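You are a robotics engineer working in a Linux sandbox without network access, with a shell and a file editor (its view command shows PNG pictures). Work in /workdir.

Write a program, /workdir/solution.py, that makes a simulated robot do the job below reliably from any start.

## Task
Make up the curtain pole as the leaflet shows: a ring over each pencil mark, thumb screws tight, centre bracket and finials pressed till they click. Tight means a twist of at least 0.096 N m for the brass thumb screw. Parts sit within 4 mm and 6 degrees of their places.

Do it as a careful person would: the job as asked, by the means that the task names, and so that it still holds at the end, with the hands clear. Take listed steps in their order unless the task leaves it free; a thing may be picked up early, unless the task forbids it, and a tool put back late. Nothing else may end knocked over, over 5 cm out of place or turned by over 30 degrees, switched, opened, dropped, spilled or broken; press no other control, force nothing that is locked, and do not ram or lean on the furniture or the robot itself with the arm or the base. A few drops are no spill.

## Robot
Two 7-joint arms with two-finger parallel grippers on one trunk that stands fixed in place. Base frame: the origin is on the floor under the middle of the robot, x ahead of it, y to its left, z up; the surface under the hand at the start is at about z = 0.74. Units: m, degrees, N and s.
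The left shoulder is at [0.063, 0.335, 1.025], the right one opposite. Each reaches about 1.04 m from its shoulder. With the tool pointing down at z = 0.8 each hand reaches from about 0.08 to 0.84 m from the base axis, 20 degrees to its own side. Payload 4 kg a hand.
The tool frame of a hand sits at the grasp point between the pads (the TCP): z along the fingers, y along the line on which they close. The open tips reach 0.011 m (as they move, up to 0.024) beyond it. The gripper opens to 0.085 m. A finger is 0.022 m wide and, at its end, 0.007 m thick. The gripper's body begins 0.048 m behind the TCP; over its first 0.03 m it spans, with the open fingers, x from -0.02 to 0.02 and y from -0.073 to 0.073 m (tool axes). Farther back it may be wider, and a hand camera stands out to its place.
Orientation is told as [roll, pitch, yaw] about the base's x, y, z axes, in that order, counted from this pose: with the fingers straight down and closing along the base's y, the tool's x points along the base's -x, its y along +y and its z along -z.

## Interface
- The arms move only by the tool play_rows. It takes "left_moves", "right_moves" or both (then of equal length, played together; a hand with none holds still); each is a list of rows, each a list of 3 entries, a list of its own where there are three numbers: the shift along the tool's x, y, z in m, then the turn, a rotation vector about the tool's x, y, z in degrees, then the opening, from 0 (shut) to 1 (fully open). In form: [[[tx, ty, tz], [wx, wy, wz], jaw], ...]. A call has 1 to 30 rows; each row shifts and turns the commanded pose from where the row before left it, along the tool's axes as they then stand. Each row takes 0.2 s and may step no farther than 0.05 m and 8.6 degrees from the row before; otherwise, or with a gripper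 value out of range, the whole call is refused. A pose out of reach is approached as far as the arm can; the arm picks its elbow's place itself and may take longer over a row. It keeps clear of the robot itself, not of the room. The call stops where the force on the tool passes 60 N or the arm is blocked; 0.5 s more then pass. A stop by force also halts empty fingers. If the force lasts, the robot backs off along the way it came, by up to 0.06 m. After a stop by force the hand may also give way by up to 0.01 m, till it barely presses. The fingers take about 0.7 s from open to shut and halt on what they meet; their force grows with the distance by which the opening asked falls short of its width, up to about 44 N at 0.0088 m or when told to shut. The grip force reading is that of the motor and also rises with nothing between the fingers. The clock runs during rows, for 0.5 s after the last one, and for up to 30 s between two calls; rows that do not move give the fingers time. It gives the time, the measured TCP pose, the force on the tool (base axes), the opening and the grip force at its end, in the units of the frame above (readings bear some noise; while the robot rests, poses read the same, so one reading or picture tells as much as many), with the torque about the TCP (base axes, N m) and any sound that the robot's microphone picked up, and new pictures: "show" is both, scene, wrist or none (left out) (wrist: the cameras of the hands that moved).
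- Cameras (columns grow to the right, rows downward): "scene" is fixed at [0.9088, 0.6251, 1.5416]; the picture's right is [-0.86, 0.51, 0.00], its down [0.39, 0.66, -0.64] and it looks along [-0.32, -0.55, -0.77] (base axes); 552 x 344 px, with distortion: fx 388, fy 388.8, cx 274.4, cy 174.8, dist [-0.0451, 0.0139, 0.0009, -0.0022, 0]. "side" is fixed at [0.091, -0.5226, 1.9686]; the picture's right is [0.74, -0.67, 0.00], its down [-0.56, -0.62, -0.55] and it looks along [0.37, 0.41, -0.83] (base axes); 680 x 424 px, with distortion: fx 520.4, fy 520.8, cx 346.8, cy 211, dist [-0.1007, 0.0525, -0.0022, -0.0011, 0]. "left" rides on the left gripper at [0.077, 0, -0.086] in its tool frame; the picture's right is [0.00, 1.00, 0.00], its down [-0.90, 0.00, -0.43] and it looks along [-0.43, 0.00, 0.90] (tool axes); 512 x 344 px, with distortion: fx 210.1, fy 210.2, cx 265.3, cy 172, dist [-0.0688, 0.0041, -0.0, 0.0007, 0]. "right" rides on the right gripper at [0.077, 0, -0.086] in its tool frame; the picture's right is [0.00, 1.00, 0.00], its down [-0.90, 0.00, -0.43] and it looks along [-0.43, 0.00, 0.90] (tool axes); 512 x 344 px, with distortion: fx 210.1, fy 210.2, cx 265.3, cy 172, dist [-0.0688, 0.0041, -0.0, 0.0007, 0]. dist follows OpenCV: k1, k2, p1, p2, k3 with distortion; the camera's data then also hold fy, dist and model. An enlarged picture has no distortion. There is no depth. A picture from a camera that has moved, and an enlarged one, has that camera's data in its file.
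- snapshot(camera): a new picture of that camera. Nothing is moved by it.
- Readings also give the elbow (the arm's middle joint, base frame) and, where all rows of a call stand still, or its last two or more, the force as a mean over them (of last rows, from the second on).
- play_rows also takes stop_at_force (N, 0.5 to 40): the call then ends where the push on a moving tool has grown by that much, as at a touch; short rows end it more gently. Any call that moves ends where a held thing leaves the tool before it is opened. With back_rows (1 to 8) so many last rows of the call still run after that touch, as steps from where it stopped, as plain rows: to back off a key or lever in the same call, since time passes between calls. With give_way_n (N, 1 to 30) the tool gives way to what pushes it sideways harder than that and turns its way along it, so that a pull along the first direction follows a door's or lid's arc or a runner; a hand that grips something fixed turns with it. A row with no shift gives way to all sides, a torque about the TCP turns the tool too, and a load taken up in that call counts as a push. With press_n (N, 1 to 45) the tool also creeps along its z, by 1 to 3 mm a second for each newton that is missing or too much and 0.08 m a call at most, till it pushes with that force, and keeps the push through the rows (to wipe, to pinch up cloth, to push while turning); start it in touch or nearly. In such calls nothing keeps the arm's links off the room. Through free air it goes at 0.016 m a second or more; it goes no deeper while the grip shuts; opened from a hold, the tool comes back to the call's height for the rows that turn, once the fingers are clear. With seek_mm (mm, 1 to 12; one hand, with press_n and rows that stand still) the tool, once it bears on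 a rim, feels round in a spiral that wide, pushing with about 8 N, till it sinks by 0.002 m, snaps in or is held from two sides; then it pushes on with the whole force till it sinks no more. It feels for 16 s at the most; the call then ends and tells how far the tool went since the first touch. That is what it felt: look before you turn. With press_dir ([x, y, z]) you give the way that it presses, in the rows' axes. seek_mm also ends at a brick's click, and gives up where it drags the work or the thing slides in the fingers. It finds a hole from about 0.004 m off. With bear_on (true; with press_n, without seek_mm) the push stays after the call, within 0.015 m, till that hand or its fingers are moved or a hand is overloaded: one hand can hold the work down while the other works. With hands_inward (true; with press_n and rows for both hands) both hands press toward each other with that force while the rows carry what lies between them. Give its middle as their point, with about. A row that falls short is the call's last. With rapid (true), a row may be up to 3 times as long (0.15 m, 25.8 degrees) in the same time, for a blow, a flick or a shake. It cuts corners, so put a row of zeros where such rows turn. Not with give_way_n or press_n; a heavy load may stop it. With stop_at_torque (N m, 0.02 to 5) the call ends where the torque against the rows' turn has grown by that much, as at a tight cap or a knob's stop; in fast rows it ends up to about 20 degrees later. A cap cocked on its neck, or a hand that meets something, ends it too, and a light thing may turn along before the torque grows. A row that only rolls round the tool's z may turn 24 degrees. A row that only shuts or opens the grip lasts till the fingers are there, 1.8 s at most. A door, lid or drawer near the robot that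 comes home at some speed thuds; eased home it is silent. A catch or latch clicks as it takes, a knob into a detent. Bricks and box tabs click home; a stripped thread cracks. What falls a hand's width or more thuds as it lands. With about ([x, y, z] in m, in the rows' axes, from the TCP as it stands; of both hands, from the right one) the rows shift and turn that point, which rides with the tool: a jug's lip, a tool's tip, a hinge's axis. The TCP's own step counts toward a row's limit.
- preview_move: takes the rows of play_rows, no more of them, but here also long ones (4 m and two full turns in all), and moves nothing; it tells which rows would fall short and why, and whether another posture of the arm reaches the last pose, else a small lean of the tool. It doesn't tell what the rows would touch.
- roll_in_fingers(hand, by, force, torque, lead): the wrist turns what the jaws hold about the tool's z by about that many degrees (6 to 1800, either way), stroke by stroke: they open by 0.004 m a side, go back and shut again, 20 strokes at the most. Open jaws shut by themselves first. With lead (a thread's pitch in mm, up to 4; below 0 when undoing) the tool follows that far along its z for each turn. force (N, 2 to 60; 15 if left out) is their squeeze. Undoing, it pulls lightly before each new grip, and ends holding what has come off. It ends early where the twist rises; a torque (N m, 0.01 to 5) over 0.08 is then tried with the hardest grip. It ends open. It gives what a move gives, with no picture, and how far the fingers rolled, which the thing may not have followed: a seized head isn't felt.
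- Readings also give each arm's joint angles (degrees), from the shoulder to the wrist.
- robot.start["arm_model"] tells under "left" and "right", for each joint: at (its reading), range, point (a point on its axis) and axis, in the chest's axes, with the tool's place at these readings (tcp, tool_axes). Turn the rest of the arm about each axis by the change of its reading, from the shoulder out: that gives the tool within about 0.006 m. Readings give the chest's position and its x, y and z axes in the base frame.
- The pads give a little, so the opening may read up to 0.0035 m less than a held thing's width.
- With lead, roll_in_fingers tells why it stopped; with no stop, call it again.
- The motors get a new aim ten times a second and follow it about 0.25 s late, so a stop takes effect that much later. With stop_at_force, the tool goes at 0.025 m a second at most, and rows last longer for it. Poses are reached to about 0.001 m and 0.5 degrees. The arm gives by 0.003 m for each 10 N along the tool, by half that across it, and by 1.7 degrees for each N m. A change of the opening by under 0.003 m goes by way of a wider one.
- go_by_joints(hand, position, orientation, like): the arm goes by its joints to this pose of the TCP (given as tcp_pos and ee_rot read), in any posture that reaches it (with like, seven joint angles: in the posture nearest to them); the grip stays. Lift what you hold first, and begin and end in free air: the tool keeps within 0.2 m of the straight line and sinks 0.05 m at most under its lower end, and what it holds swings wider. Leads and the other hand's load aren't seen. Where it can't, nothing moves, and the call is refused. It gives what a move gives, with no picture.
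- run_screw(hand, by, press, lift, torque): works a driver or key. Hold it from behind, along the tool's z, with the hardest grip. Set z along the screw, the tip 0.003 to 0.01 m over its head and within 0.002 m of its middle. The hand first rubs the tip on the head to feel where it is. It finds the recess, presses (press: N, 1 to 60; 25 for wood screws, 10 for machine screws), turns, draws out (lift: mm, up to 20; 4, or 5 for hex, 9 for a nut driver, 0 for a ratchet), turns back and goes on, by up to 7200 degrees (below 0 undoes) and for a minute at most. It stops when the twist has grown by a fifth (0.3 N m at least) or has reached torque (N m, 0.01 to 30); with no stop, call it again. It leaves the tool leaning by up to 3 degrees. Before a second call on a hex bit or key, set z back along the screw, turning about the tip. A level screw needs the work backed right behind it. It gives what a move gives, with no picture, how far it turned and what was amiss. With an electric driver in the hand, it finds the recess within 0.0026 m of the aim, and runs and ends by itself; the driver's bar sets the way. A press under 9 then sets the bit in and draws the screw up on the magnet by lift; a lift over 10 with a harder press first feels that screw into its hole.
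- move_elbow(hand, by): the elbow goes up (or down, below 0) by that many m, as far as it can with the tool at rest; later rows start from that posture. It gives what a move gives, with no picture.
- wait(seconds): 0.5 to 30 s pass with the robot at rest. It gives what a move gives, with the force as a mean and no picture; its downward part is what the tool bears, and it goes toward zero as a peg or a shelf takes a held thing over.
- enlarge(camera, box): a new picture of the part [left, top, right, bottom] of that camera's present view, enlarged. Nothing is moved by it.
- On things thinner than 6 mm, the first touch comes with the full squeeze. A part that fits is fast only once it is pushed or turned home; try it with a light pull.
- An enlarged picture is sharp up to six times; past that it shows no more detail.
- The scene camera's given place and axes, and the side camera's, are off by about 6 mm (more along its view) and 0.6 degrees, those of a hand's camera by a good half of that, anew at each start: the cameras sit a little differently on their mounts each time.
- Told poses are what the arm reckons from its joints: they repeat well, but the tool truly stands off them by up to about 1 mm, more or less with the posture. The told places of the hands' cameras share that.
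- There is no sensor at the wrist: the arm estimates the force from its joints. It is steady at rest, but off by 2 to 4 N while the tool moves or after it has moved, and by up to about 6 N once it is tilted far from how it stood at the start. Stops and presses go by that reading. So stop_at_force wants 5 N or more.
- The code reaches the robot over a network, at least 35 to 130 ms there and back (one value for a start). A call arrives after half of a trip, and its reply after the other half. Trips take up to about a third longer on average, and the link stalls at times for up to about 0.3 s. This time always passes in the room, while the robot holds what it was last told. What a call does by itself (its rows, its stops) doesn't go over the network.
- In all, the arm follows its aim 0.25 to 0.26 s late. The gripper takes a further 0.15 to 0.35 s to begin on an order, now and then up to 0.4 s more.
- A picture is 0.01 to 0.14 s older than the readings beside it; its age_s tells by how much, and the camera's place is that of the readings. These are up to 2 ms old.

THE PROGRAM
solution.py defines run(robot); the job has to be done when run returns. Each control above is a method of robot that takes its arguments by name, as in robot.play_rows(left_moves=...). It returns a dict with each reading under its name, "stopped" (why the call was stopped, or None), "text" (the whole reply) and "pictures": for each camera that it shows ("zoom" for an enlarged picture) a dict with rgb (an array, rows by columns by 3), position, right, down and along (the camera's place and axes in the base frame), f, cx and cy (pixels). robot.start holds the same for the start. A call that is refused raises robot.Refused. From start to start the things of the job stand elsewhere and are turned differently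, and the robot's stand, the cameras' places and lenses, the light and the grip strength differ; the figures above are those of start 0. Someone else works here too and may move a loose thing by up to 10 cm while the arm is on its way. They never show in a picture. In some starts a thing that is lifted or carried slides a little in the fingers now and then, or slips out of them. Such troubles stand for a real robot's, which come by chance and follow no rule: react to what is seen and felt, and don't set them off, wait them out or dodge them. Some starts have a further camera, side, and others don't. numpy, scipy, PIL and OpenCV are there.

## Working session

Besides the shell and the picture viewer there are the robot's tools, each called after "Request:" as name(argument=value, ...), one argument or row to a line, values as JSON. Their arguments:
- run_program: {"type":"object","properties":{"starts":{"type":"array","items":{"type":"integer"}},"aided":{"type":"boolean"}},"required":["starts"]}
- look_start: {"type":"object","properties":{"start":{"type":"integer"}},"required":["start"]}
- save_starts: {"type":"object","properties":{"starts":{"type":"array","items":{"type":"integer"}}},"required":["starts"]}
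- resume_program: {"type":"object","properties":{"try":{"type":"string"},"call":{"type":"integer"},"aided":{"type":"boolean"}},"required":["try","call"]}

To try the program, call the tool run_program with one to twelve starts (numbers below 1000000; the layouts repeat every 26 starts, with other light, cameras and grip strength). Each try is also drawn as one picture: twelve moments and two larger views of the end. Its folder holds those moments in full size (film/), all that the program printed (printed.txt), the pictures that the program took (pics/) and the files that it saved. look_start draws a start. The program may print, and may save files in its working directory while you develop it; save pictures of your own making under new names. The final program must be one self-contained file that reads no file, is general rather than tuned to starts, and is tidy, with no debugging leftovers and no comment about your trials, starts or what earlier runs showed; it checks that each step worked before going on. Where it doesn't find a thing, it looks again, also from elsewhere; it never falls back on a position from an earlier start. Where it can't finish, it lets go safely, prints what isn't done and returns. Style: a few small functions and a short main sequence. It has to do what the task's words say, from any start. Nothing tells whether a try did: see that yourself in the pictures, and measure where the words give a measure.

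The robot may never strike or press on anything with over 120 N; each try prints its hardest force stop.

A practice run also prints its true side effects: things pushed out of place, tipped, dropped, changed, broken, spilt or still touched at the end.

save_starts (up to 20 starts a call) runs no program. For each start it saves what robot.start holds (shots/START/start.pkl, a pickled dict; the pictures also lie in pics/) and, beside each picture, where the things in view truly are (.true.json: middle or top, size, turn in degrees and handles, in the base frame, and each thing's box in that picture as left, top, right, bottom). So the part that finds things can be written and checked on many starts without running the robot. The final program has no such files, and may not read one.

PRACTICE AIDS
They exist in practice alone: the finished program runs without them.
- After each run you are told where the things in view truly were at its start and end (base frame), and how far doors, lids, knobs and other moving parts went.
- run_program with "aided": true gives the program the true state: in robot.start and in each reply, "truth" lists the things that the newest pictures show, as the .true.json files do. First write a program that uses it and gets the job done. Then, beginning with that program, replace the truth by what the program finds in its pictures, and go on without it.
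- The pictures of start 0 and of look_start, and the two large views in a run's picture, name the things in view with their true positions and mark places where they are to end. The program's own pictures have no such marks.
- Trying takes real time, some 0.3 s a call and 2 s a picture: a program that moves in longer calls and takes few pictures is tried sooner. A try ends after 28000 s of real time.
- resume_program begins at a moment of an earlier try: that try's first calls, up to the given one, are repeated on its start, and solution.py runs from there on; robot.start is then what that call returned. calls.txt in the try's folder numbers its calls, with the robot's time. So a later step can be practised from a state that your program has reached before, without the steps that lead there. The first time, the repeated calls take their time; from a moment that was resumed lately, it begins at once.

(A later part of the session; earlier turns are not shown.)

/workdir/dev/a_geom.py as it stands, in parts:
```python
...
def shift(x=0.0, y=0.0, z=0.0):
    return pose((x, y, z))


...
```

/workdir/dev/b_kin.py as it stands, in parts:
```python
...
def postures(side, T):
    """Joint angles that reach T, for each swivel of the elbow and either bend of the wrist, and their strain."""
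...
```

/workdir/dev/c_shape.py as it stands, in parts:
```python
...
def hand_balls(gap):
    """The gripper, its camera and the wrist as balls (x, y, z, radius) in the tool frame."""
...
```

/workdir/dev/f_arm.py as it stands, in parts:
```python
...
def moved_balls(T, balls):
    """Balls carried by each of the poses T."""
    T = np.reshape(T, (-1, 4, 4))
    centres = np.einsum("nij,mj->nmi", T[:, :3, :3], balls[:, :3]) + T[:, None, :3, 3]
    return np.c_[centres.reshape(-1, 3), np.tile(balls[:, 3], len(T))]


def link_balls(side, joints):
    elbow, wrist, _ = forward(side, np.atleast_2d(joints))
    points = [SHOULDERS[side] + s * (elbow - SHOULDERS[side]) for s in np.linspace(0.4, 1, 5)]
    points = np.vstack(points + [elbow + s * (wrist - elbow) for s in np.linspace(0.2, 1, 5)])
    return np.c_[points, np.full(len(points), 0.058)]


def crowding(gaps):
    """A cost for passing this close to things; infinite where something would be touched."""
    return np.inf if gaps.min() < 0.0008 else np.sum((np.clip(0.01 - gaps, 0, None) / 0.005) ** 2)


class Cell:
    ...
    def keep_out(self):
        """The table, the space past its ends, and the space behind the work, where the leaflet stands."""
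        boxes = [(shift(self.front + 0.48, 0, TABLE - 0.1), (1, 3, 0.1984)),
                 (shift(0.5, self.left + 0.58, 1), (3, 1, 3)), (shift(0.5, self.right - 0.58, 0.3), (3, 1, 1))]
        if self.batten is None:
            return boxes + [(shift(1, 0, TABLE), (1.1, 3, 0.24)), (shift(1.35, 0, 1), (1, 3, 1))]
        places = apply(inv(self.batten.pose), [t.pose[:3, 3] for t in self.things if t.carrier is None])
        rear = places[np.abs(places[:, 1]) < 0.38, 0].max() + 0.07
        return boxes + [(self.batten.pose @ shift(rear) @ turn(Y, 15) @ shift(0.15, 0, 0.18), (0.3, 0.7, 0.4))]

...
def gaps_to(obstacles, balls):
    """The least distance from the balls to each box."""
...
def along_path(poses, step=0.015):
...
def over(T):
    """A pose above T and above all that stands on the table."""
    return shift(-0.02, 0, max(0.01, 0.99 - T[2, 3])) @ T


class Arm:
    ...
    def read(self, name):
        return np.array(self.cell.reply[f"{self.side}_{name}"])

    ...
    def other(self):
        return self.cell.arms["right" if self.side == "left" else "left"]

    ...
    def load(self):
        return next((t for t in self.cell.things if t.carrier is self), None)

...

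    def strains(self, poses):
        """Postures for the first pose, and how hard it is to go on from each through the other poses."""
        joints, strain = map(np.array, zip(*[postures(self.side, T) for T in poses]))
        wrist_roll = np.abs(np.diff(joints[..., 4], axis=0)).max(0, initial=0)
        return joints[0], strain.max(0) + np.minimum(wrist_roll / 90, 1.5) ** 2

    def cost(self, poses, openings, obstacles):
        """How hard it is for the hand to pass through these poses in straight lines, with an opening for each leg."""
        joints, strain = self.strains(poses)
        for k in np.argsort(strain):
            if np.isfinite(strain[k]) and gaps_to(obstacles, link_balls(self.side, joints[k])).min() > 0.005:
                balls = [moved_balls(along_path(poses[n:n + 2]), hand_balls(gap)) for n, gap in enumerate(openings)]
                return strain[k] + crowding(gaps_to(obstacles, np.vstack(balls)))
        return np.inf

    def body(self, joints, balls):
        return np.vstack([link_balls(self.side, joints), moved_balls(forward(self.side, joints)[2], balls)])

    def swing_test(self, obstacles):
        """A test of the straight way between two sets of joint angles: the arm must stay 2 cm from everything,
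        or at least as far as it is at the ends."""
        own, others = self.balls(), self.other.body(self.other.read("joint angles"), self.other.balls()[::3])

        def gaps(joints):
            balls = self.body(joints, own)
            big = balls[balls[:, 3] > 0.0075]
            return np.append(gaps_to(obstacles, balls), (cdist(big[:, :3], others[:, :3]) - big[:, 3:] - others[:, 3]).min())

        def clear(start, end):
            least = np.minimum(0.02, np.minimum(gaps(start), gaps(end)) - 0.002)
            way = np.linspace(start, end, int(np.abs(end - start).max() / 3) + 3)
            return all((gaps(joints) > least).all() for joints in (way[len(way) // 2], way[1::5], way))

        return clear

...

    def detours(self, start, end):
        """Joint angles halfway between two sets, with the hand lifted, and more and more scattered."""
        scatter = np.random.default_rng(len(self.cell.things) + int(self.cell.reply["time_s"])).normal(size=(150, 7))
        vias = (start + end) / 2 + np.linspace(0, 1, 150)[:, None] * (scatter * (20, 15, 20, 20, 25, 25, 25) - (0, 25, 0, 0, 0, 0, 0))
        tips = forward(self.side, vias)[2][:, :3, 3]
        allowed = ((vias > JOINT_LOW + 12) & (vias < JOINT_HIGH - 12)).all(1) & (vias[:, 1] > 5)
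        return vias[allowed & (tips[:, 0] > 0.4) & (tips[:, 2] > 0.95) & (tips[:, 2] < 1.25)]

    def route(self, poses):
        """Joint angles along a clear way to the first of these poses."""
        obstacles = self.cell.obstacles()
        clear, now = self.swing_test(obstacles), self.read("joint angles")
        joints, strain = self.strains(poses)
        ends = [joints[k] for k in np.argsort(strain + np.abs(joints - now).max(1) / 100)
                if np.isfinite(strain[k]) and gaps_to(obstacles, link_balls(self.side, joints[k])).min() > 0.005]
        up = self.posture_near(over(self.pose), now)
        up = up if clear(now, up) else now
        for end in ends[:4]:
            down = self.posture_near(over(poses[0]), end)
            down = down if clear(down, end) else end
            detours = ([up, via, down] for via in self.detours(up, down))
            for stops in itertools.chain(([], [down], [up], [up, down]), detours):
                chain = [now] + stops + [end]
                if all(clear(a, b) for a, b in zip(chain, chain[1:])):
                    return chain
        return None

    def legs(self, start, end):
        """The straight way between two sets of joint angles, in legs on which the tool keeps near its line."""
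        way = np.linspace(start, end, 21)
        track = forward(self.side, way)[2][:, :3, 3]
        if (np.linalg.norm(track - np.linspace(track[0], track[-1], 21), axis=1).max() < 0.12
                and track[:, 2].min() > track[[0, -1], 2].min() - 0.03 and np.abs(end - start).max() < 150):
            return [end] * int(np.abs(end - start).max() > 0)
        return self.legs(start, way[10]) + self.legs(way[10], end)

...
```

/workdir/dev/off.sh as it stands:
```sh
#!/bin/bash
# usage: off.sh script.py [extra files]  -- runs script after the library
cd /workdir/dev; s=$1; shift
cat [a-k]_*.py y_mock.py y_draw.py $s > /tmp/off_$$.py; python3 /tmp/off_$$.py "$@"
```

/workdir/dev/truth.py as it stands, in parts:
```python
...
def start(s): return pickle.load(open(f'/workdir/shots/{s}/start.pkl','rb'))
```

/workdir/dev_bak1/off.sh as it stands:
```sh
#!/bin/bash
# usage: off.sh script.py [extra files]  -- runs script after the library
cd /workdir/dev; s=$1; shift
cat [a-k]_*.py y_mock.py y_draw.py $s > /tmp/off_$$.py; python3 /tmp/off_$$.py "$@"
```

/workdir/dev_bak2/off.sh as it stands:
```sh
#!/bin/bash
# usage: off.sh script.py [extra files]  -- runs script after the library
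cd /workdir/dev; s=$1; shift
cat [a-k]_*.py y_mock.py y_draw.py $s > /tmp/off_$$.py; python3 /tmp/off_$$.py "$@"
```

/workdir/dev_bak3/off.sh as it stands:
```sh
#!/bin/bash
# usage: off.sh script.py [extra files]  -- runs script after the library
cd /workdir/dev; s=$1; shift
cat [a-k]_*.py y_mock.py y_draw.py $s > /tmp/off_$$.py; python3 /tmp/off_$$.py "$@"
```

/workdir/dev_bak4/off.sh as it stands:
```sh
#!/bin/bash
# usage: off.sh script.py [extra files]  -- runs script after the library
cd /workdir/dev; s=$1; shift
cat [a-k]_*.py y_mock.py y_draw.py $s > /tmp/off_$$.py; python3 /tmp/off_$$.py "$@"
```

View /workdir/pics/m2.png

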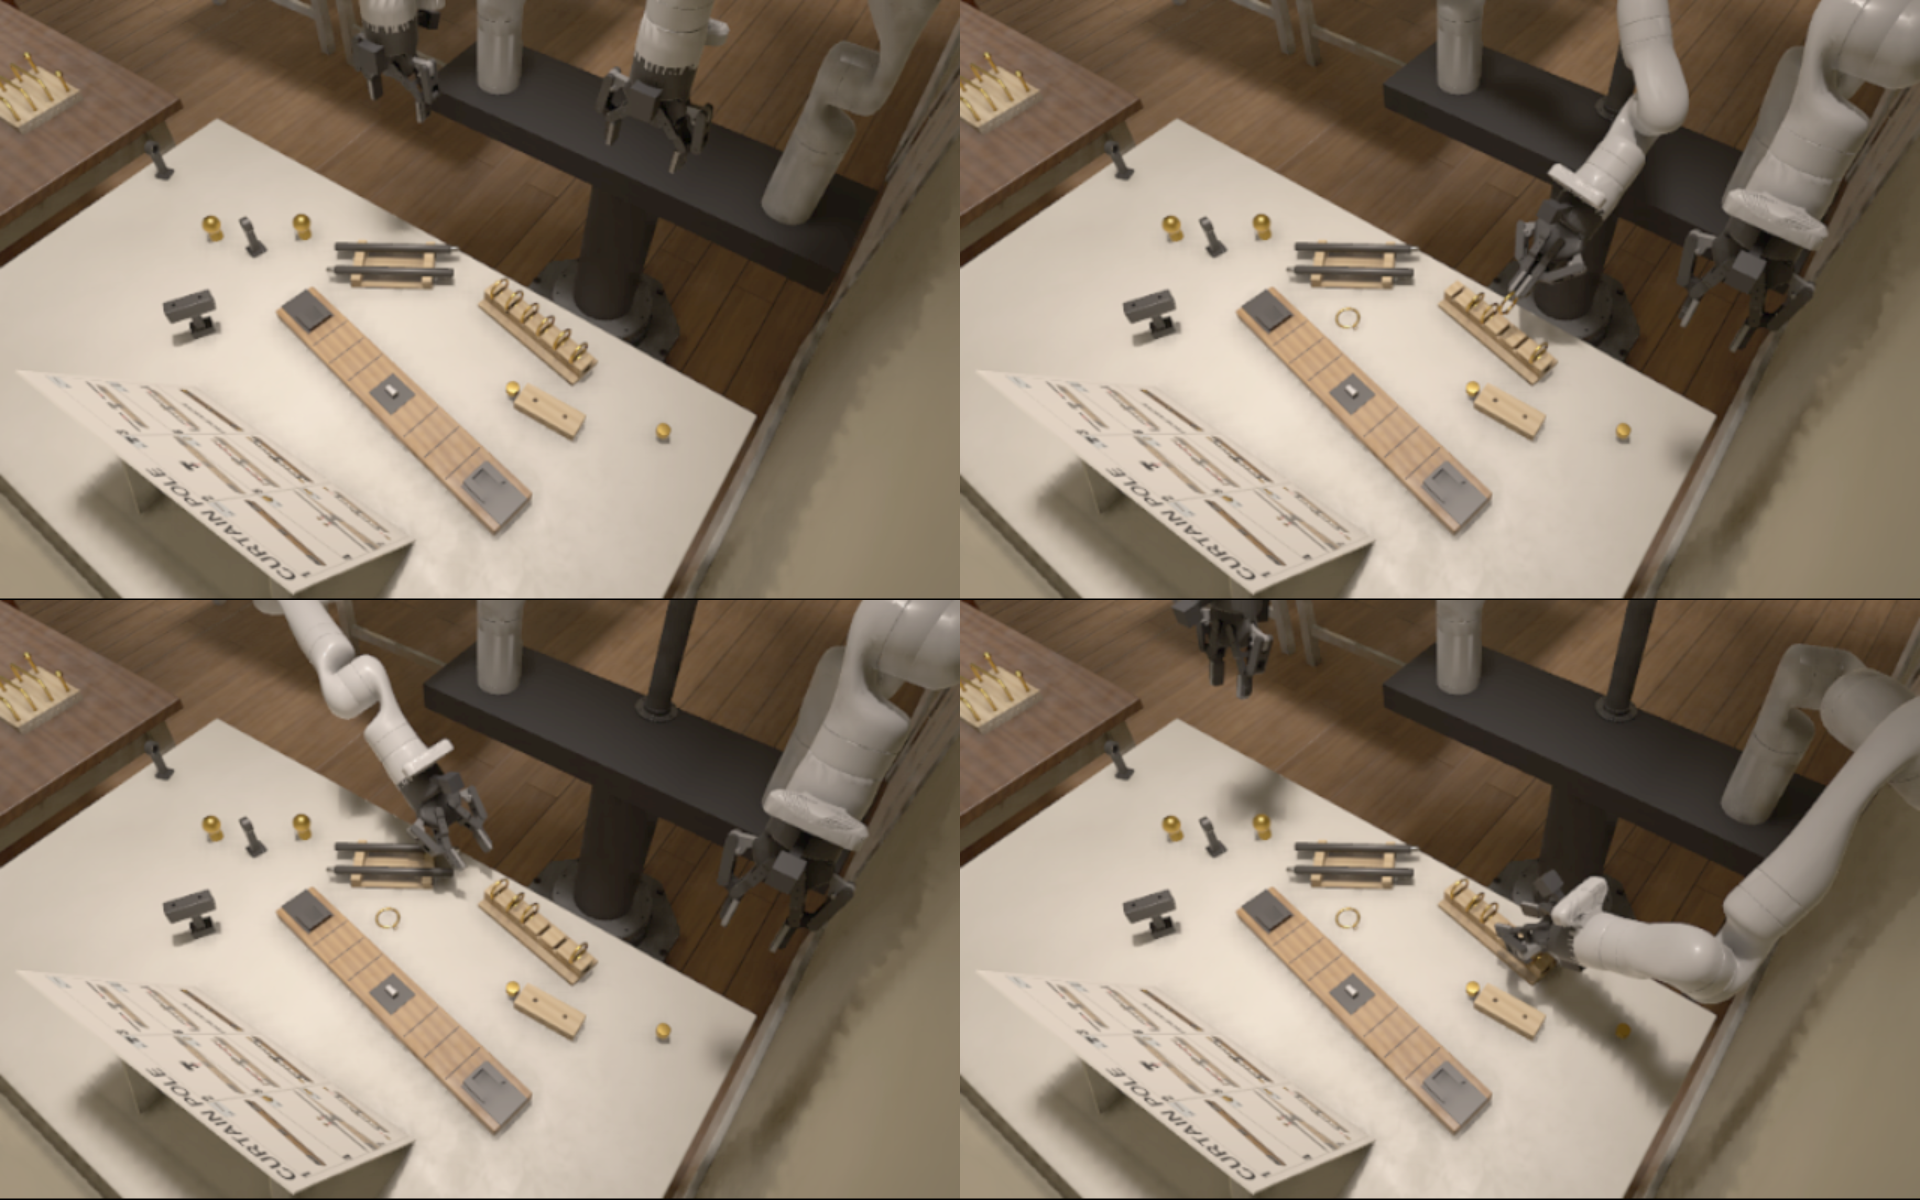

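```bash
cd /workdir/dev; python3 - <<'E'
s=open('f_arm.py').read()
old=s[s.index('    def strains(self, poses):'):s.index('    def body(self')]
new='''    def strains(self, poses):
        """For each posture of the arm, its joint angles at these poses, and how hard it is to go through them so."""
        joints, strain = map(np.array, zip(*[postures(self.side, T) for T in poses]))
        wrist_roll = np.abs(np.diff(joints[..., 4], axis=0)).max(0, initial=0)
        return joints.swapaxes(0, 1), strain.max(0) + np.minimum(wrist_roll / 90, 1.5) ** 2

    def roomy(self, poses, obstacles, near=None):
        """The strains and first joint angles of the postures in which the links stay clear at these poses; the
        easiest comes first, if need be with a liking for those near to given joint angles."""
        joints, strain = self.strains(poses)
        for k in np.argsort(strain if near is None else strain + np.abs(joints[:, 0] - near).max(1) / 100):
            if np.isfinite(strain[k]) and gaps_to(obstacles, link_balls(self.side, joints[k])).min() > 0.005:
                yield strain[k], joints[k, 0]

    def cost(self, poses, openings, obstacles):
        """How hard it is for the hand to pass through these poses in straight lines, with an opening for each leg."""
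        for strain, _ in self.roomy(poses, obstacles):
            balls = [moved_balls(along_path(poses[n:n + 2]), hand_balls(gap)) for n, gap in enumerate(openings)]
            return strain + crowding(gaps_to(obstacles, np.vstack(balls)))
        return np.inf

'''
s=s.replace(old,new)
old=s[s.index('    def swing_test(self'):s.index('    def detours(')]
new='''    def swing_test(self, obstacles, ends):
        """A test of the straight way between two sets of joint angles: the arm must stay 2 cm from everything,
        or at least as far as it is at the ends of its whole route."""
        own, others = self.balls(), self.other.body(self.other.read("joint angles"), self.other.balls()[::3])

        def gaps(joints):
            balls = self.body(joints, own)
            big = balls[balls[:, 3] > 0.0075]
            return np.append(gaps_to(obstacles, balls), (cdist(big[:, :3], others[:, :3]) - big[:, 3:] - others[:, 3]).min())

        def clear(start, end):
            way = np.linspace(start, end, int(np.abs(end - start).max() / 3) + 3)
            return all((gaps(joints) > least).all() for joints in (way[len(way) // 2], way[1::5], way))

        least = np.minimum(0.02, gaps(np.array(ends)) - 0.002)
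        return clear

    def lifted(self, T, joints, clear):
        """Joint angles near to these, for a pose over T, that can be reached from them; else the same."""
        choices, strain = postures(self.side, over(T))
        best = np.argsort(strain + np.abs(choices - joints).max(1) / 10)[:3]
        return next((choices[k] for k in best if np.isfinite(strain[k]) and clear(joints, choices[k])), joints)

'''
s=s.replace(old,new)
old=s[s.index('    def route(self'):s.index('    def legs(')]
new='''    def route(self, poses):
        """Joint angles along a clear way to the first of these poses."""
        obstacles, now = self.cell.obstacles(), self.read("joint angles")
        for _, end in itertools.islice(self.roomy(poses, obstacles, now), 4):
            clear = self.swing_test(obstacles, (now, end))
            up, down = self.lifted(self.pose, now, clear), self.lifted(poses[0], end, clear)
            detours = ([up, via, down] for via in self.detours(up, down))
            for stops in itertools.chain(([], [down], [up], [up, down]), detours):
                chain = [now] + stops + [end]
                if all(clear(a, b) for a, b in zip(chain, chain[1:])):
                    return chain
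        return None

'''
s=s.replace(old,new)
s=s.replace("shift(0.5, self.left + 0.58, 1)","shift(0.5, self.left + 0.572, 1)")
open('f_arm.py','w').write(s)
E
grep -n "strains(\|posture_near" *.py *.txt; cat y_seq.txt; cat y_mock.py
```

```text
f_arm.py:141:    def strains(self, poses):
f_arm.py:150:        joints, strain = self.strains(poses)
f_arm.py:236:        expect(np.isfinite(self.strains(poses)[1].min()), f"the {self.side} hand cannot reach there")
h_hold.py:314:    log('    REACH', round(arm.strains(tools)[1].min(), 1), round(gaps.min() * 1000, 1))
h_hold.py:315:    expect(np.isfinite(arm.strains(tools)[1].min()) and gaps.min() > -0.002, f"the {arm.load.kind.name} is held awry")
# offline run of the whole sequence with perfect perception
log=lambda *a:None; tr=where=scene=save_state=lambda *a,**k:None
def refit(*a,**k): return True
Arm.look=lambda *a,**k:None
def check_grip(arm): pass
def see_load(arm): return True
def check_batten(*a,**k): return True
def check_pole(*a,**k): return True
def sits(arm,part,d): return True
def stroke(arm,tools): pass
_bt=bring_tips
def bring_tips(arm,points,d,b):
    r=_bt(arm,points,d,b); L=inv(arm.cell.batten.pose)@r[0]; OUT.append(f'<{L[1,3]*100:.0f} {angle(L[:3,2],-Z):.0f}>'); return r
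_ph=[0]
def see_knob(arm,screw): return 0
def _press(self,*a,**k): self.cell.pressed.fast=True
Arm.push=_press
_open=Arm.open_to
def _o(self,o):
    _open(self,o)
    if o==0 and self.grip: self.cell.robot.r[self.side+'_finger_gap']=self.grip.width; self.cell.reply.update(self.cell.robot.r)
Arm.open_to=_o
_gap=Arm.gap
Arm.gap=property(lambda s: s.grip.width if s.load else float(s.read('finger_gap')))
OUT=[]
_plan=plan
def plan(cell,kind,path,arms):
    t0=time.time(); w=_plan(cell,kind,path,arms); OUT.append(f"{kind.name.split()[0][:2]}{w.arm.side[0].upper()}{(kind.grips+kind.spare).index(w.grip)}:{w.cost:.0f}"+('' if w.path is path else f'>{np.round(w.path[0][:2,3],2)}')+(f'({time.time()-t0:.0f}s)' if time.time()-t0>4 else '')); return w
_sd=set_down
def set_down(arm,T): OUT.append(f'[down {arm.load.kind.name[:3]} {arm.side[0]}{(arm.load.kind.grips+arm.load.kind.spare).index(arm.grip)}]'); _sd(arm,T)
_route=Arm.route
def _r(self,p):
    l=_route(self,p)
    if l is None: OUT.append('noroute:'+'/'.join(f.name for f in __import__('traceback').extract_stack()[-5:-2]))
    return l
Arm.route=_r
def one(n):
    del OUT[:]; t0=time.time(); c=mock_cell(n); c.table=cv2.convexHull(np.vstack([apply(t.pose,t.kind.corners)[:,:2] for t in c.things]).astype(np.float32))
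    steps=[(make_room,),(fit_centre_bracket,)]+[(f,e) for f in (fit_pole,fit_screw) for e in (1,-1)]+[(hang_ring,e,m) for e in (1,-1) for m in MARKS]+[(f,e) for f in (fit_end_bracket,fit_finial) for e in (1,-1)]
    try:
        for a in c.arms.values(): a.park()
        for f,*a in steps: f(c,*a)
    except Trouble as e: OUT.append(f'FAIL {f.__name__}{a} {e}')
    return f"{n} {time.time()-t0:.0f}s "+' '.join(OUT)
if __name__=='__main__':
    import multiprocessing as mp
    with mp.Pool() as p:
        for r in p.imap(one,[int(a) for a in sys.argv[1:]] or range(26)): print(r,flush=True)
import sys,pickle,types,time
sys.path.insert(0,'/workdir/dev')
from truth import truth as true_things, start as start_of
np.set_printoptions(precision=4,suppress=True,linewidth=170)
class Mock:
    class Refused(Exception): pass
    def __init__(s,n):
        s.start=start_of(n); s.r={k:v for k,v in s.start.items() if k!='pictures'}; s.T={}; s.trace=[]
    def _set(s,h,T,q):
        s.r[h+'_tcp_pos']=T[:3,3].tolist(); s.r[h+'_ee_rot']=Rotation.from_matrix(T[:3,:3]@TOOL_DOWN).as_euler('xyz',degrees=True).tolist(); s.r[h+'_joint angles']=list(q)
    def _get(s,h): return pose(s.r[h+'_tcp_pos'],Rotation.from_euler('xyz',s.r[h+'_ee_rot'],degrees=True).as_matrix()@TOOL_DOWN)
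    def go_by_joints(s,hand,position,orientation,like):
        T=pose(position,Rotation.from_euler('xyz',orientation,degrees=True).as_matrix()@TOOL_DOWN); s._set(hand,T,like); s.trace.append((hand,np.round(position,2).tolist(),np.round(like).astype(int).tolist()))
        return dict(s.r,stopped=None,text='')
    def play_rows(s,left_moves=None,right_moves=None,**k):
        for h,rows in (('left',left_moves),('right',right_moves)):
            if not rows: continue
            T=s._get(h); q=np.array(s.r[h+'_joint angles'])
            for t,w,j in rows:
                T=T@twist(np.r_[t,np.radians(w)]); J,st=postures(h,T); c=np.abs(J-q).max(1)+np.where(np.isinf(st),30,st); q=J[c.argmin()]
            s._set(h,T,q); s.r[h+'_finger_gap']=rows[-1][2]*0.085
        return dict(s.r,stopped=None,text='')
KINDS={'oak batten':BATTEN,'centre bracket':CENTRE,'end bracket':END,'half pole':POLE,'brass thumb screw':SCREW,'brass ball finial':FINIAL,'brass curtain ring':RING}
def from_truth(tt):
    things=[]
    for t in tt:
        k=KINDS.get(t['name']); x,y,z=t['centre']
        if k is None: continue
        if k is BATTEN: T=standing(x,y,TABLE,(t['yaw']+180)%180-90)
        elif k is POLE: T=standing(x,y,TABLE+IN_CRADLE,(t['yaw']+90)%180-90)
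        elif k is RING: T=standing(x,y,TABLE+IN_RACK,(t['yaw']+180)%180-90)
        elif k is SCREW and t['tilt']>150: T=standing(x,y,TABLE+0.022)@turn(X,180)
        else: T=standing(x,y,TABLE,t['yaw']+90)
        things.append(Thing(k,T))
    poles=sorted([t for t in things if t.kind is POLE],key=lambda t:t.pose[0,3]); rings=[t for t in things if t.kind is RING]
    if len(poles)==2:
        T=poles[0].pose.copy(); T[:3,3]=(poles[0].pose[:3,3]+poles[1].pose[:3,3])/2; T[2,3]=TABLE; things.append(Thing(CRADLE,T))
        poles[0].pose=poles[0].pose@shift(y=-0.108); poles[1].pose=poles[1].pose@turn(Z,180)@shift(y=-0.108)
    if len(rings)==6:
        T=rings[0].pose.copy(); T[:3,3]=np.mean([r.pose[:3,3] for r in rings],0); T[2,3]=TABLE; things.append(Thing(RACK,T))
    return things
def mock_cell(n):
    cell=Cell(Mock(n)); cell.things=from_truth(true_things(n)); cell.batten=next(t for t in cell.things if t.kind is BATTEN)
    cell.front=0.5; ys=[t.pose[1,3] for t in cell.things]; cell.left=max(0.42,max(ys)+0.04); cell.right=min(-0.54,min(ys)-0.04)
    return cell
def why(cell,thing,tools,opening):
    ts=[t for t in cell.things if t is not thing]; ob=cell.obstacles([thing])
    names=[t.kind.name for t in ts for _ in t.kind.room]+['table','left','right','rear','rear']
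    g=gaps_to(ob,moved_balls(along_path(tools),hand_balls(opening))); o=np.argsort(g)[:3]
    return [(names[k],round(g[k]*1000,1)) for k in o]
```

```bash
cd /workdir/dev; time OMP_NUM_THREADS=1 ./off.sh y_seq.txt 2>&1 | cut -c1-330
```

```text
0 17s [down end l9] ceR1:1 haL1:1 <-24 20> haR2:1 <24 20> thR0:0 thR0:0 riL4:3 riL4:3 riL4:3 riL3:8 riL3:8 riL3:9 enL1:9 enR7:11 fiL2:1 <-24 20> fiR0:0 <23 50>
1 11s ceR0:0 haL1:1 <-24 20> haR1:1 <24 20> thR0:0 thR0:0 riR3:3 riR3:3 riL4:3 riR4:3 riR4:2 riR3:3 enL7:8 enR2:10 fiL0:0 <-24 20> fiR1:1 <23 50>
2 10s ceR0:0 haL1:1 <-24 20> haR1:1 <24 20> thR0:0 thR0:0 riL3:3 riL4:3 riL4:3 riR3:3 riR3:4 riR0:6 enL1:3 enR0:6 fiL1:0 <-24 20> fiR2:1 <23 50>
3 10s ceR0:0 haL1:1 <-24 20> haR1:1 <24 35> thR0:0 thR0:0 riR2:5 riR2:5 riR2:5 riR4:2 riR4:2 riR3:3 enL0:6 enR0:5 fiL1:1 <-24 20> fiR2:1 <23 50>
4 17s ceR0:1 haL1:1 <-24 20> haR1:1 <24 20> thL0:0 thL2:1 riL4:3 riL4:2 riL4:3 riR1:9 noroute:hang_ring/fetch/carry riL4:25>[0.6  0.25] [down rin l4] riR3:3 riL4:25>[0.6  0.25] [down rin l4] riR3:3 enL0:5 enR2:10 fiL1:0 <-24 20> fiR1:0 <23 50>
5 35s ceR0:0 haL1:1 <-24 20> haR1:1 <24 20> thL0:0 thL3:21>[0.62 0.08](21s) [down thu l3] thR0:0 riL4:3 riL4:2 riL4:3 riR3:3 riR3:3 riR0:6 enL1:3 enR2:10 fiL1:1 <-24 20> fiR2:1 <23 50>
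6 15s ceR0:0 haL1:1 <-24 0> haR1:1 <24 20> thR0:0 thL0:0 riL4:2 riL4:2 riL4:2 riR4:2 riR4:2 riR4:3 enR3:25>[ 0.6  -0.34] [down end r3] enL1:3 enR2:9 fiL3:2 <-24 20> fiR0:0 <23 50>
7 12s ceR0:2 haL1:1 <-24 20> haR1:1 <24 20> thL0:0 thR0:0 riL4:3 riL4:3 riL4:3 riR3:3 riR3:4 riR0:5 enL0:6 enL3:26>[0.66 0.1 ] [down end l3] enR0:4 fiL2:1 <-24 20> fiR0:0 <23 50>
8 37s ceR0:0 haL1:1 <-24 20> haR1:1 <24 20> thL0:1 thL5:33>[0.71 0.13](23s) [down thu l5] thR4:7 riL4:2 riL4:3 riL4:3 riR3:3 riR3:3 riR2:5 enL0:5 enR0:6 fiL2:1 <-24 20> fiR1:1 <23 50>
9 11s noroute:worker/one/park ceR0:0 haL1:1 <-24 20> haR1:1 <24 20> thR0:0 thL0:0 riL3:3 riL3:3 riL4:3 riR3:3 riR2:5 riR0:5 enL0:5 enR1:5 fiL2:1 <-24 20> fiR0:0 <23 50>
10 14s ceR0:0 haL1:1 <-24 35> haR2:1 <24 20> thR0:0 thR0:1 riR2:5 riL3:3 riL3:3 riR3:3 riR3:3 riR3:3 enR8:26>[0.72 0.06] [down end r8] enL0:3 enR1:6 fiL1:0 <-24 35> fiR2:1 <23 50>
11 13s ceR0:1 haL1:1 <-24 20> haR1:1 <24 20> thR0:0 thR0:0 riL4:2 riL4:3 riL4:2 riR4:3 riR3:3 riR3:3 enL1:9 enR0:6 fiL0:0 <-24 20> fiR2:1 <23 50>
12 16s ceR0:0 haL1:1 <-24 20> haR1:1 <24 20> thR0:0 thR0:0 riR4:2 riR4:3 riR4:2 riR3:3 riR3:3 riR0:6 enR3:24>[ 0.56 -0.24] [down end r3] enL1:3 enR3:25>[ 0.64 -0.32] [down end r3] enR1:4 fiL0:0 <-24 35> fiR2:1 <23 50>
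13 12s ceR0:7 haL0:1 <-24 20> haR2:1 <24 35> thR0:0 thR1:4 riR1:5 riR1:5 riL3:3 riR3:3 riR0:7 riL4:24>[0.66 0.18] [down rin l4] riR3:3 enR4:25>[ 0.78 -0.02] [down end r4] enL0:3 enR0:5 fiL2:1 <-24 35> fiR2:1 <23 50>
14 13s ceR0:0 haL1:1 <-24 20> haR1:1 <24 20> thR0:0 thR0:0 riL3:3 riL4:3 riL4:2 riR4:2 riR4:3 riR4:2 enL0:6 enR2:11 fiL1:0 <-24 20> fiR1:1 <23 50>
15 13s ceR0:0 haL1:1 <-24 20> haR1:1 <24 35> thL0:0 thL0:1 riL3:3 riL3:3 riL3:4 riR3:3 riR3:5 riR0:5 enR0:27>[0.74 0.1 ] [down end r0] enL0:4 enR0:7 fiL2:1 <-24 20> fiR0:0 <23 50>
16 10s ceR0:0 haL1:1 <-24 20> haR1:1 <24 20> thR0:0 thR0:0 riL3:3 riL3:3 riL4:3 riR4:2 riR4:3 riR3:3 enL0:5 enR0:5 fiL0:0 <-24 20> fiR1:1 <23 50>
17 16s ceR0:0 haL1:1 <-24 20> haR1:1 <24 20> thL0:0 thL2:1 riL4:2 riL4:3 riL4:3 riR3:3 riR0:6 riR0:7 noroute:hang_ring/fetch/carry enL1:4 enR0:5 fiL1:0 <-24 35> fiR2:1 <23 50>
18 14s ceR0:1 haL1:1 <-24 0> haR1:1 <24 35> thR0:0 thR0:0 riL3:3 riL3:3 riL3:3 riR3:3 riR3:4 riR0:6 enL0:7 enL2:25>[0.72 0.1 ] [down end l2] enR1:4 fiL2:1 <-24 20> fiR0:0 <23 50>
19 12s ceR0:0 haL1:1 <-24 20> haR1:1 <24 20> thL0:0 thL0:0 riL4:3 riL4:3 riL4:3 riR2:6 riR0:9 riL4:24>[0.6 0.2] [down rin l4] riR4:2 enL1:4 enR6:10 fiL1:0 <-24 20> fiR1:1 <23 50>
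20 15s ceR4:7 haL1:1 <-24 20> haR1:1 <24 20> thL0:0 thR0:0 riL4:3 riL4:2 riL4:3 riR4:2 riR4:3 riR4:2 enR3:27>[ 0.68 -0.1 ] [down end r3] enL0:6 enR1:4 fiL2:1 <-24 20> fiR0:0 <24 50>
21 12s ceR0:0 haL1:1 <-24 20> haR1:1 <24 20> thR0:0 thL0:0 riL4:2 riL4:2 riL4:3 riR3:5 riR0:6 riR1:7 enL1:4 enR0:8 fiL2:1 <-24 20> fiR1:1 <23 50>
22 12s ceR0:0 haL1:1 <-24 20> haR3:2 <24 20> thR0:0 thR0:1 riL3:3 riL3:4 riL3:4 riR3:3 riR2:5 riR0:7 enL2:8 enR4:26>[ 0.72 -0.08] [down end r4] enR0:5 fiL1:1 <-24 35> fiR3:1 <23 50>
23 11s ceR0:0 haL1:1 <-24 20> haR0:1 <24 20> thR0:0 thL0:0 riL3:3 riL3:4 riL4:3 riR0:6 riL4:25>[0.61 0.19] [down rin l4] riR4:3 riL4:24>[0.61 0.19] [down rin l4] riR4:3 enL2:10 enR0:7 fiL2:1 <-24 20> fiR2:1 <23 50>
24 12s ceR1:2 haL1:1 <-24 35> haR1:1 <24 20> thL0:0 thL0:0 riL3:3 riL3:4 riL4:2 riR0:6 riR1:13 riL4:25>[0.61 0.19] [down rin l4] riR3:3 enL0:5 enR0:5 fiL2:1 <-24 35> fiR2:1 <23 50>
25 12s ceL0:0 haL1:1 <-24 20> haR2:1 <24 20> thR0:0 thL0:0 riL4:3 riL4:3 riL4:3 riR3:3 riR2:5 riR0:7 enL1:5 enR0:7 fiL2:1 <-24 20> fiR0:1 <23 50>
real	3m12.366s
user	6m12.740s
sys	0m1.998s
```

```bash
cd /workdir/dev; sed 's/^    if l is None: OUT.append.*/    if l is None: OUT.append("noroute"); dbg(self,p)/' y_seq.txt | sed 's/^def one(n):/def dbg(self,p):\n    ob=self.cell.obstacles(); now=self.read("joint angles"); names=[t.kind.name for t in self.cell.things if not isinstance(t.carrier,Arm) for _ in t.kind.room]+["table","left","right","rear"]\n    print("now",now.round(),self.pose[:3,3],p[0][:3,3],"left",self.cell.left)\n    for _,end in itertools.islice(self.roomy(p,ob,now),4):\n        clear=self.swing_test(ob,(now,end)); up,down=self.lifted(self.pose,now,clear),self.lifted(p[0],end,clear); print(end.round(),up is now,down is end,len(self.detours(up,down)))\n        for a,b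 in ((now,up),(up,down),(down,end)):\n            g=gaps_to(ob,self.body(np.linspace(a,b,20),self.balls())); print("   ",clear(a,b),[(names[k],round(g[k]*1000)) for k in np.argsort(g)[:3]])\n        ch,st=postures(self.side,over(p[0])); k=np.argmin(st+np.abs(ch-end).max(1)\/10); g=gaps_to(ob,self.body(np.linspace(ch[k],end,20),self.balls())); print("  down",ch[k].round(),st[k],[(names[k],round(g[k]*1000,1)) for k in np.argsort(g)[:3]]); g=gaps_to(ob,self.body(end[None],self.balls())); print("  end",[(names[k],round(g[k]*1000,1)) for k in np.argsort(g)[:3]])\ndef one(n):/' > /tmp/y_dbg.txt; OMP_NUM_THREADS=1 ./off.sh /tmp/y_dbg.txt 4 17 9 2>&1 | cut -c1-200
```

```text
4 16s ceR0:1 haL1:1 <-24 20> haR1:1 <24 20> thL0:0 thL2:1 riL4:3 riL4:2 riL4:3 riR1:9 noroute riL4:25>[0.6  0.25] [down rin l4] riR3:3 riL4:25>[0.6  0.25] [down rin l4] riR3:3 enL0:5 enR2:10 fiL1:0 <-
17 16s ceR0:0 haL1:1 <-24 20> haR1:1 <24 20> thL0:0 thL2:1 riL4:2 riL4:3 riL4:3 riR3:3 riR0:6 riR0:7 noroute enL1:4 enR0:5 fiL1:0 <-24 35> fiR2:1 <23 50>
9 11s noroute ceR0:0 haL1:1 <-24 20> haR1:1 <24 20> thR0:0 thL0:0 riL3:3 riL3:3 riL4:3 riR3:3 riR2:5 riR0:5 enL0:5 enR1:5 fiL2:1 <-24 20> fiR0:0 <23 50>
now [  70.   82.  -10.   27.   80.   69. -101.] [0.5647 0.348  0.8575] [ 0.7671 -0.1911  0.8776] left 0.5710000000000001
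[ -13.   61.  -47.  107.  150.   59. -129.] False False 97
    True [('ring', 32), ('ring', 33), ('ring', 33)]
    False [('thumb screw', 48), ('thumb screw', 49), ('thumb screw', 60)]
    True [('half pole', 22), ('half pole', 34), ('half pole', 35)]
  down [ -18.   48.  -58.  109.  135.   54. -118.] 0.306166466395332 [('half pole', np.float64(21.7)), ('half pole', np.float64(33.9)), ('half pole', np.float64(34.9))]
  end [('half pole', np.float64(21.7)), ('half pole', np.float64(33.9)), ('half pole', np.float64(34.9))]
[ -18.   66.  -57.  107.  150.   63. -120.] False False 84
    True [('ring', 32), ('ring', 33), ('ring', 33)]
    False [('thumb screw', 9), ('thumb screw', 15), ('thumb screw', 23)]
    True [('half pole', 22), ('half pole', 34), ('half pole', 35)]
  down [ -23.   54.  -67.  109.  135.   60. -110.] 0.5340994686111011 [('half pole', np.float64(21.7)), ('half pole', np.float64(33.9)), ('half pole', np.float64(34.9))]
  end [('half pole', np.float64(21.7)), ('half pole', np.float64(33.9)), ('half pole', np.float64(34.9))]
[  -7.   56.  -37.  107.  151.   54. -138.] False False 96
    True [('ring', 32), ('ring', 33), ('ring', 33)]
    False [('rear', 61), ('finial', 1000), ('finial', 1000)]
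    True [('half pole', 22), ('half pole', 34), ('half pole', 35)]
  down [ -13.   43.  -46.  109.  136.   47. -126.] 0.306390137147192 [('half pole', np.float64(21.7)), ('half pole', np.float64(33.9)), ('half pole', np.float64(34.9))]
  end [('half pole', np.float64(21.7)), ('half pole', np.float64(33.9)), ('half pole', np.float64(34.9))]
[ -21.   72.  -66.  107.  151.   68. -111.] False False 84
    True [('ring', 32), ('ring', 33), ('ring', 33)]
    False [('thumb screw', 9), ('thumb screw', 15), ('thumb screw', 23)]
    True [('half pole', 22), ('half pole', 34), ('half pole', 35)]
  down [ -23.   54.  -67.  109.  135.   60. -110.] 0.5340994686111011 [('half pole', np.float64(21.7)), ('half pole', np.float64(33.9)), ('half pole', np.float64(34.9))]
  end [('half pole', np.float64(21.7)), ('half pole', np.float64(33.9)), ('half pole', np.float64(34.9))]
now [ 68.  77. -21.  30.  79.  67. -92.] [0.5243 0.3791 0.8633] [ 0.8327 -0.2044  0.8835] left 0.498
[-18.  60. -48.  89. 130.  28. -99.] False False 97
    True [('ring rack', 41), ('ring rack', 67), ('table', 74)]
    False [('rear', 57), ('thumb screw', 61), ('thumb screw', 63)]
    True [('half pole', 22), ('half pole', 34), ('half pole', 35)]
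  down [-22.  49. -55.  89. 105.  28. -78.] 0.18045636696468925 [('half pole', np.float64(21.7)), ('half pole', np.float64(33.9)), ('half pole', np.float64(34.9))]
  end [('half pole', np.float64(21.7)), ('half pole', np.float64(33.9)), ('half pole', np.float64(34.9))]
[-22.  64. -58.  89. 128.  34. -89.] False False 91
    True [('ring rack', 41), ('ring rack', 67), ('table', 74)]
    False [('thumb screw', 29), ('thumb screw', 30), ('thumb screw', 41)]
    True [('half pole', 22), ('half pole', 34), ('half pole', 35)]
  down [-26.  54. -65.  89. 108.  36. -73.] 0.40575487504074803 [('half pole', np.float64(21.7)), ('half pole', np.float64(33.9)), ('half pole', np.float64(34.9))]
  end [('half pole', np.float64(21.7)), ('half pole', np.float64(33.9)), ('half pole', np.float64(34.9))]
[ -13.   56.  -37.   89.  135.   22. -111.] False False 93
    True [('ring rack', 41), ('ring rack', 67), ('table', 74)]
    False [('rear', 55), ('finial', 1000), ('finial', 1000)]
    True [('half pole', 22), ('half pole', 34), ('half pole', 35)]
  down [-17.  45. -43.  89. 103.  20. -82.] 0.19736466900259217 [('half pole', np.float64(21.7)), ('half pole', np.float64(33.9)), ('half pole', np.float64(34.9))]
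  end [('half pole', np.float64(21.7)), ('half pole', np.float64(33.9)), ('half pole', np.float64(34.9))]
[-25.  70. -67.  89. 127.  40. -81.] False False 91
    True [('ring rack', 41), ('ring rack', 67), ('table', 74)]
    False [('thumb screw', 29), ('thumb screw', 30), ('thumb screw', 41)]
    True [('half pole', 22), ('half pole', 34), ('half pole', 35)]
  down [-26.  54. -65.  89. 108.  36. -73.] 0.40575487504074803 [('half pole', np.float64(21.7)), ('half pole', np.float64(33.9)), ('half pole', np.float64(34.9))]
  end [('half pole', np.float64(21.7)), ('half pole', np.float64(33.9)), ('half pole', np.float64(34.9))]
now [134. -45.  79.  89.  44.  99. 129.] [0.4614 0.2869 1.0712] [0.6  0.38 1.04] left 0.42
[ 12.  19.  26.  90. -16.  51.  19.] True False 0
    True [('left', -108), ('finial', 1000), ('finial', 1000)]
    False [('left', -118), ('finial', 1000), ('finial', 1000)]
    True [('left', 37), ('finial', 1000), ('finial', 1000)]
  down [ 15.  16.  29.  93. -16.  52.  19.] 0.17361111111111113 [('left', np.float64(36.6)), ('finial', np.float64(1000.0)), ('finial', np.float64(1000.0))]
  end [('left', np.float64(36.6)), ('finial', np.float64(1000.0)), ('finial', np.float64(1000.0))]
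[ 25.  23.  46.  90. -27.  54.  28.] True False 0
    True [('left', -108), ('finial', 1000), ('finial', 1000)]
    False [('left', -112), ('finial', 1000), ('finial', 1000)]
    True [('left', 37), ('finial', 1000), ('finial', 1000)]
  down [ 30.  20.  51.  93. -27.  55.  29.] 0.34073786850983634 [('left', np.float64(36.6)), ('finial', np.float64(1000.0)), ('finial', np.float64(1000.0))]
  end [('left', np.float64(36.6)), ('finial', np.float64(1000.0)), ('finial', np.float64(1000.0))]
[-7. 18.  0. 90. -3. 50.  8.] True False 0
    True [('left', -108), ('finial', 1000), ('finial', 1000)]
    False [('left', -124), ('finial', 1000), ('finial', 1000)]
    True [('left', 37), ('finial', 1000), ('finial', 1000)]
  down [-7. 15.  0. 93. -3. 51.  9.] 0.0625 [('left', np.float64(36.6)), ('finial', np.float64(1000.0)), ('finial', np.float64(1000.0))]
  end [('left', np.float64(36.7)), ('finial', np.float64(1000.0)), ('finial', np.float64(1000.0))]
[-25.  19. -26.  90.   9.  50.  -2.] True False 0
    True [('left', -108), ('finial', 1000), ('finial', 1000)]
    False [('left', -128), ('finial', 1000), ('finial', 1000)]
    True [('left', 37), ('finial', 1000), ('finial', 1000)]
  down [-29.  16. -29.  93.   9.  51.  -2.] 0.006944444444444444 [('left', np.float64(36.5)), ('finial', np.float64(1000.0)), ('finial', np.float64(1000.0))]
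  end [('left', np.float64(36.7)), ('finial', np.float64(1000.0)), ('finial', np.float64(1000.0))]
```

```bash
cd /workdir/dev; python3 - <<'E'
s=open('f_arm.py').read()
s=s.replace("detours = ([up, via, down] for via in self.detours(up, down))","detours = (stops for via in self.detours(up, down) for stops in ([up, via, down], [via, down]))")
open('f_arm.py','w').write(s)
E
OMP_NUM_THREADS=1 ./off.sh y_seq.txt 4 17 2>&1 | cut -c1-250; python3 - <<'E'
import pickle,glob,numpy as np
for n in range(26):
    try: s=pickle.load(open(f'/workdir/shots/{n}/start.pkl','rb'))
    except Exception as e: print(n,e); continue
    print(n,s['left_joint angles'],s['left_elbow'],s['right_joint angles'][:3])
E
```

```text
4 14s ceR0:1 haL1:1 <-24 20> haR1:1 <24 20> thL0:0 thL2:1 riL4:3 riL4:2 riL4:3 riR1:9 riL4:25>[0.6  0.25] [down rin l4] riR3:3 riL4:25>[0.6  0.25] [down rin l4] riR3:3 enL0:5 enR2:10 fiL1:0 <-24 20> fiR1:0 <23 50>
17 13s ceR0:0 haL1:1 <-24 20> haR1:1 <24 20> thL0:0 thL2:1 riL4:2 riL4:3 riL4:3 riR3:3 riR0:6 riR0:7 enL1:4 enR0:5 fiL1:0 <-24 35> fiR2:1 <23 50>
0 [28.8, 40.1, 67.2, 80.9, -36.7, 82.7, -142.1] [0.3059, 0.205, 1.3431] [-7.2, 32.9, -44.0]
1 [4.4, 31.4, -29.0, 78.4, 15.3, 74.0, 145.9] [0.2771, 0.319, 1.385] [-39.3, 35.3, -81.0]
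2 [-14.3, 16.8, -30.6, 84.0, 8.6, 81.5, 163.7] [0.173, 0.3652, 1.4289] [-9.1, 30.8, -46.8]
3 [-1.7, 28.3, -34.0, 76.9, 15.7, 79.3, 147.9] [0.2559, 0.3421, 1.3969] [-12.7, 32.4, -48.4]
4 [34.1, 24.8, 67.0, 81.4, -22.7, 88.4, -148.5] [0.216, 0.236, 1.4042] [1.0, 33.8, -39.5]
5 [-11.0, 23.2, -33.9, 87.6, 13.3, 73.3, 155.4] [0.2181, 0.367, 1.4131] [-20.9, 30.9, -55.6]
6 [0.4, 30.4, -33.9, 77.8, 16.9, 76.6, 145.6] [0.2699, 0.3351, 1.3892] [-6.2, 18.4, -43.9]
7 [26.3, 30.2, 51.5, 77.4, -23.3, 83.3, -156.0] [0.2569, 0.2408, 1.386] [-1.4, 19.8, -40.5]
8 [-35.6, 28.3, -58.8, 89.2, 24.6, 76.4, 154.0] [0.213, 0.4502, 1.3979] [5.1, 19.3, -32.5]
9 [134.1, -44.6, 79.0, 88.6, 44.1, 98.6, 129.0] [0.27, 0.5311, 1.3291] [7.3, 19.7, -30.8]
10 [1.4, 31.6, -32.3, 80.3, 17.1, 73.0, 145.3] [0.2781, 0.3309, 1.385] [-26.8, 31.1, -63.2]
11 [2.9, 17.4, -30.3, 87.2, 8.8, 77.8, 146.0] [0.1831, 0.3301, 1.427] [-7.4, 31.4, -46.4]
12 [0.7, 16.0, -32.5, 81.6, 8.6, 84.8, 146.8] [0.173, 0.3351, 1.43] [-19.7, 32.5, -56.9]
13 [-10.8, 26.2, -38.9, 84.6, 16.7, 75.1, 150.4] [0.2381, 0.3711, 1.404] [-31.2, 33.3, -69.0]
14 [4.5, 32.7, -34.5, 71.0, 18.1, 81.4, 142.7] [0.284, 0.3189, 1.381] [-31.5, 30.4, -71.0]
15 [-33.8, 27.7, -66.1, 85.8, 25.4, 82.8, 147.1] [0.213, 0.4441, 1.4002] [-2.3, 19.1, -40.3]
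16 [-8.3, 23.2, -33.5, 81.4, 12.8, 79.1, 154.5] [0.2198, 0.36, 1.4131] [-6.5, 18.7, -44.8]
17 [-33.5, 25.8, -62.9, 86.1, 23.0, 82.2, 149.7] [0.2041, 0.436, 1.4059] [-3.9, 31.6, -41.1]
18 [4.4, 16.8, -29.2, 82.8, 8.2, 82.5, 146.5] [0.1789, 0.3269, 1.4279] [0.9, 30.3, -35.1]
19 [-31.9, 23.7, -58.4, 86.2, 20.3, 81.4, 152.5] [0.195, 0.424, 1.412] [-15.9, 15.2, -48.7]
20 [-2.4, 23.2, -44.7, 84.9, 16.4, 78.6, 136.9] [0.2211, 0.3439, 1.4128] [-29.8, 33.1, -68.8]
21 [-34.0, 25.5, -65.0, 82.3, 23.1, 86.5, 149.9] [0.2009, 0.4358, 1.4071] [0.0, 20.3, -37.7]
22 [-4.1, 18.8, -21.5, 83.8, 6.9, 78.6, 162.4] [0.1929, 0.345, 1.424] [-29.0, 30.5, -67.9]
23 [-29.2, 39.4, -73.9, 88.7, 38.1, 80.8, 132.6] [0.2841, 0.466, 1.3541] [-11.6, 29.9, -47.9]
24 [-23.3, 30.6, -55.2, 90.8, 26.1, 72.4, 143.8] [0.25, 0.42, 1.3902] [-3.6, 19.3, -41.2]
25 [-36.6, 30.9, -70.2, 90.4, 29.4, 79.6, 143.5] [0.2232, 0.4629, 1.3889] [-20.0, 30.9, -56.7]
```

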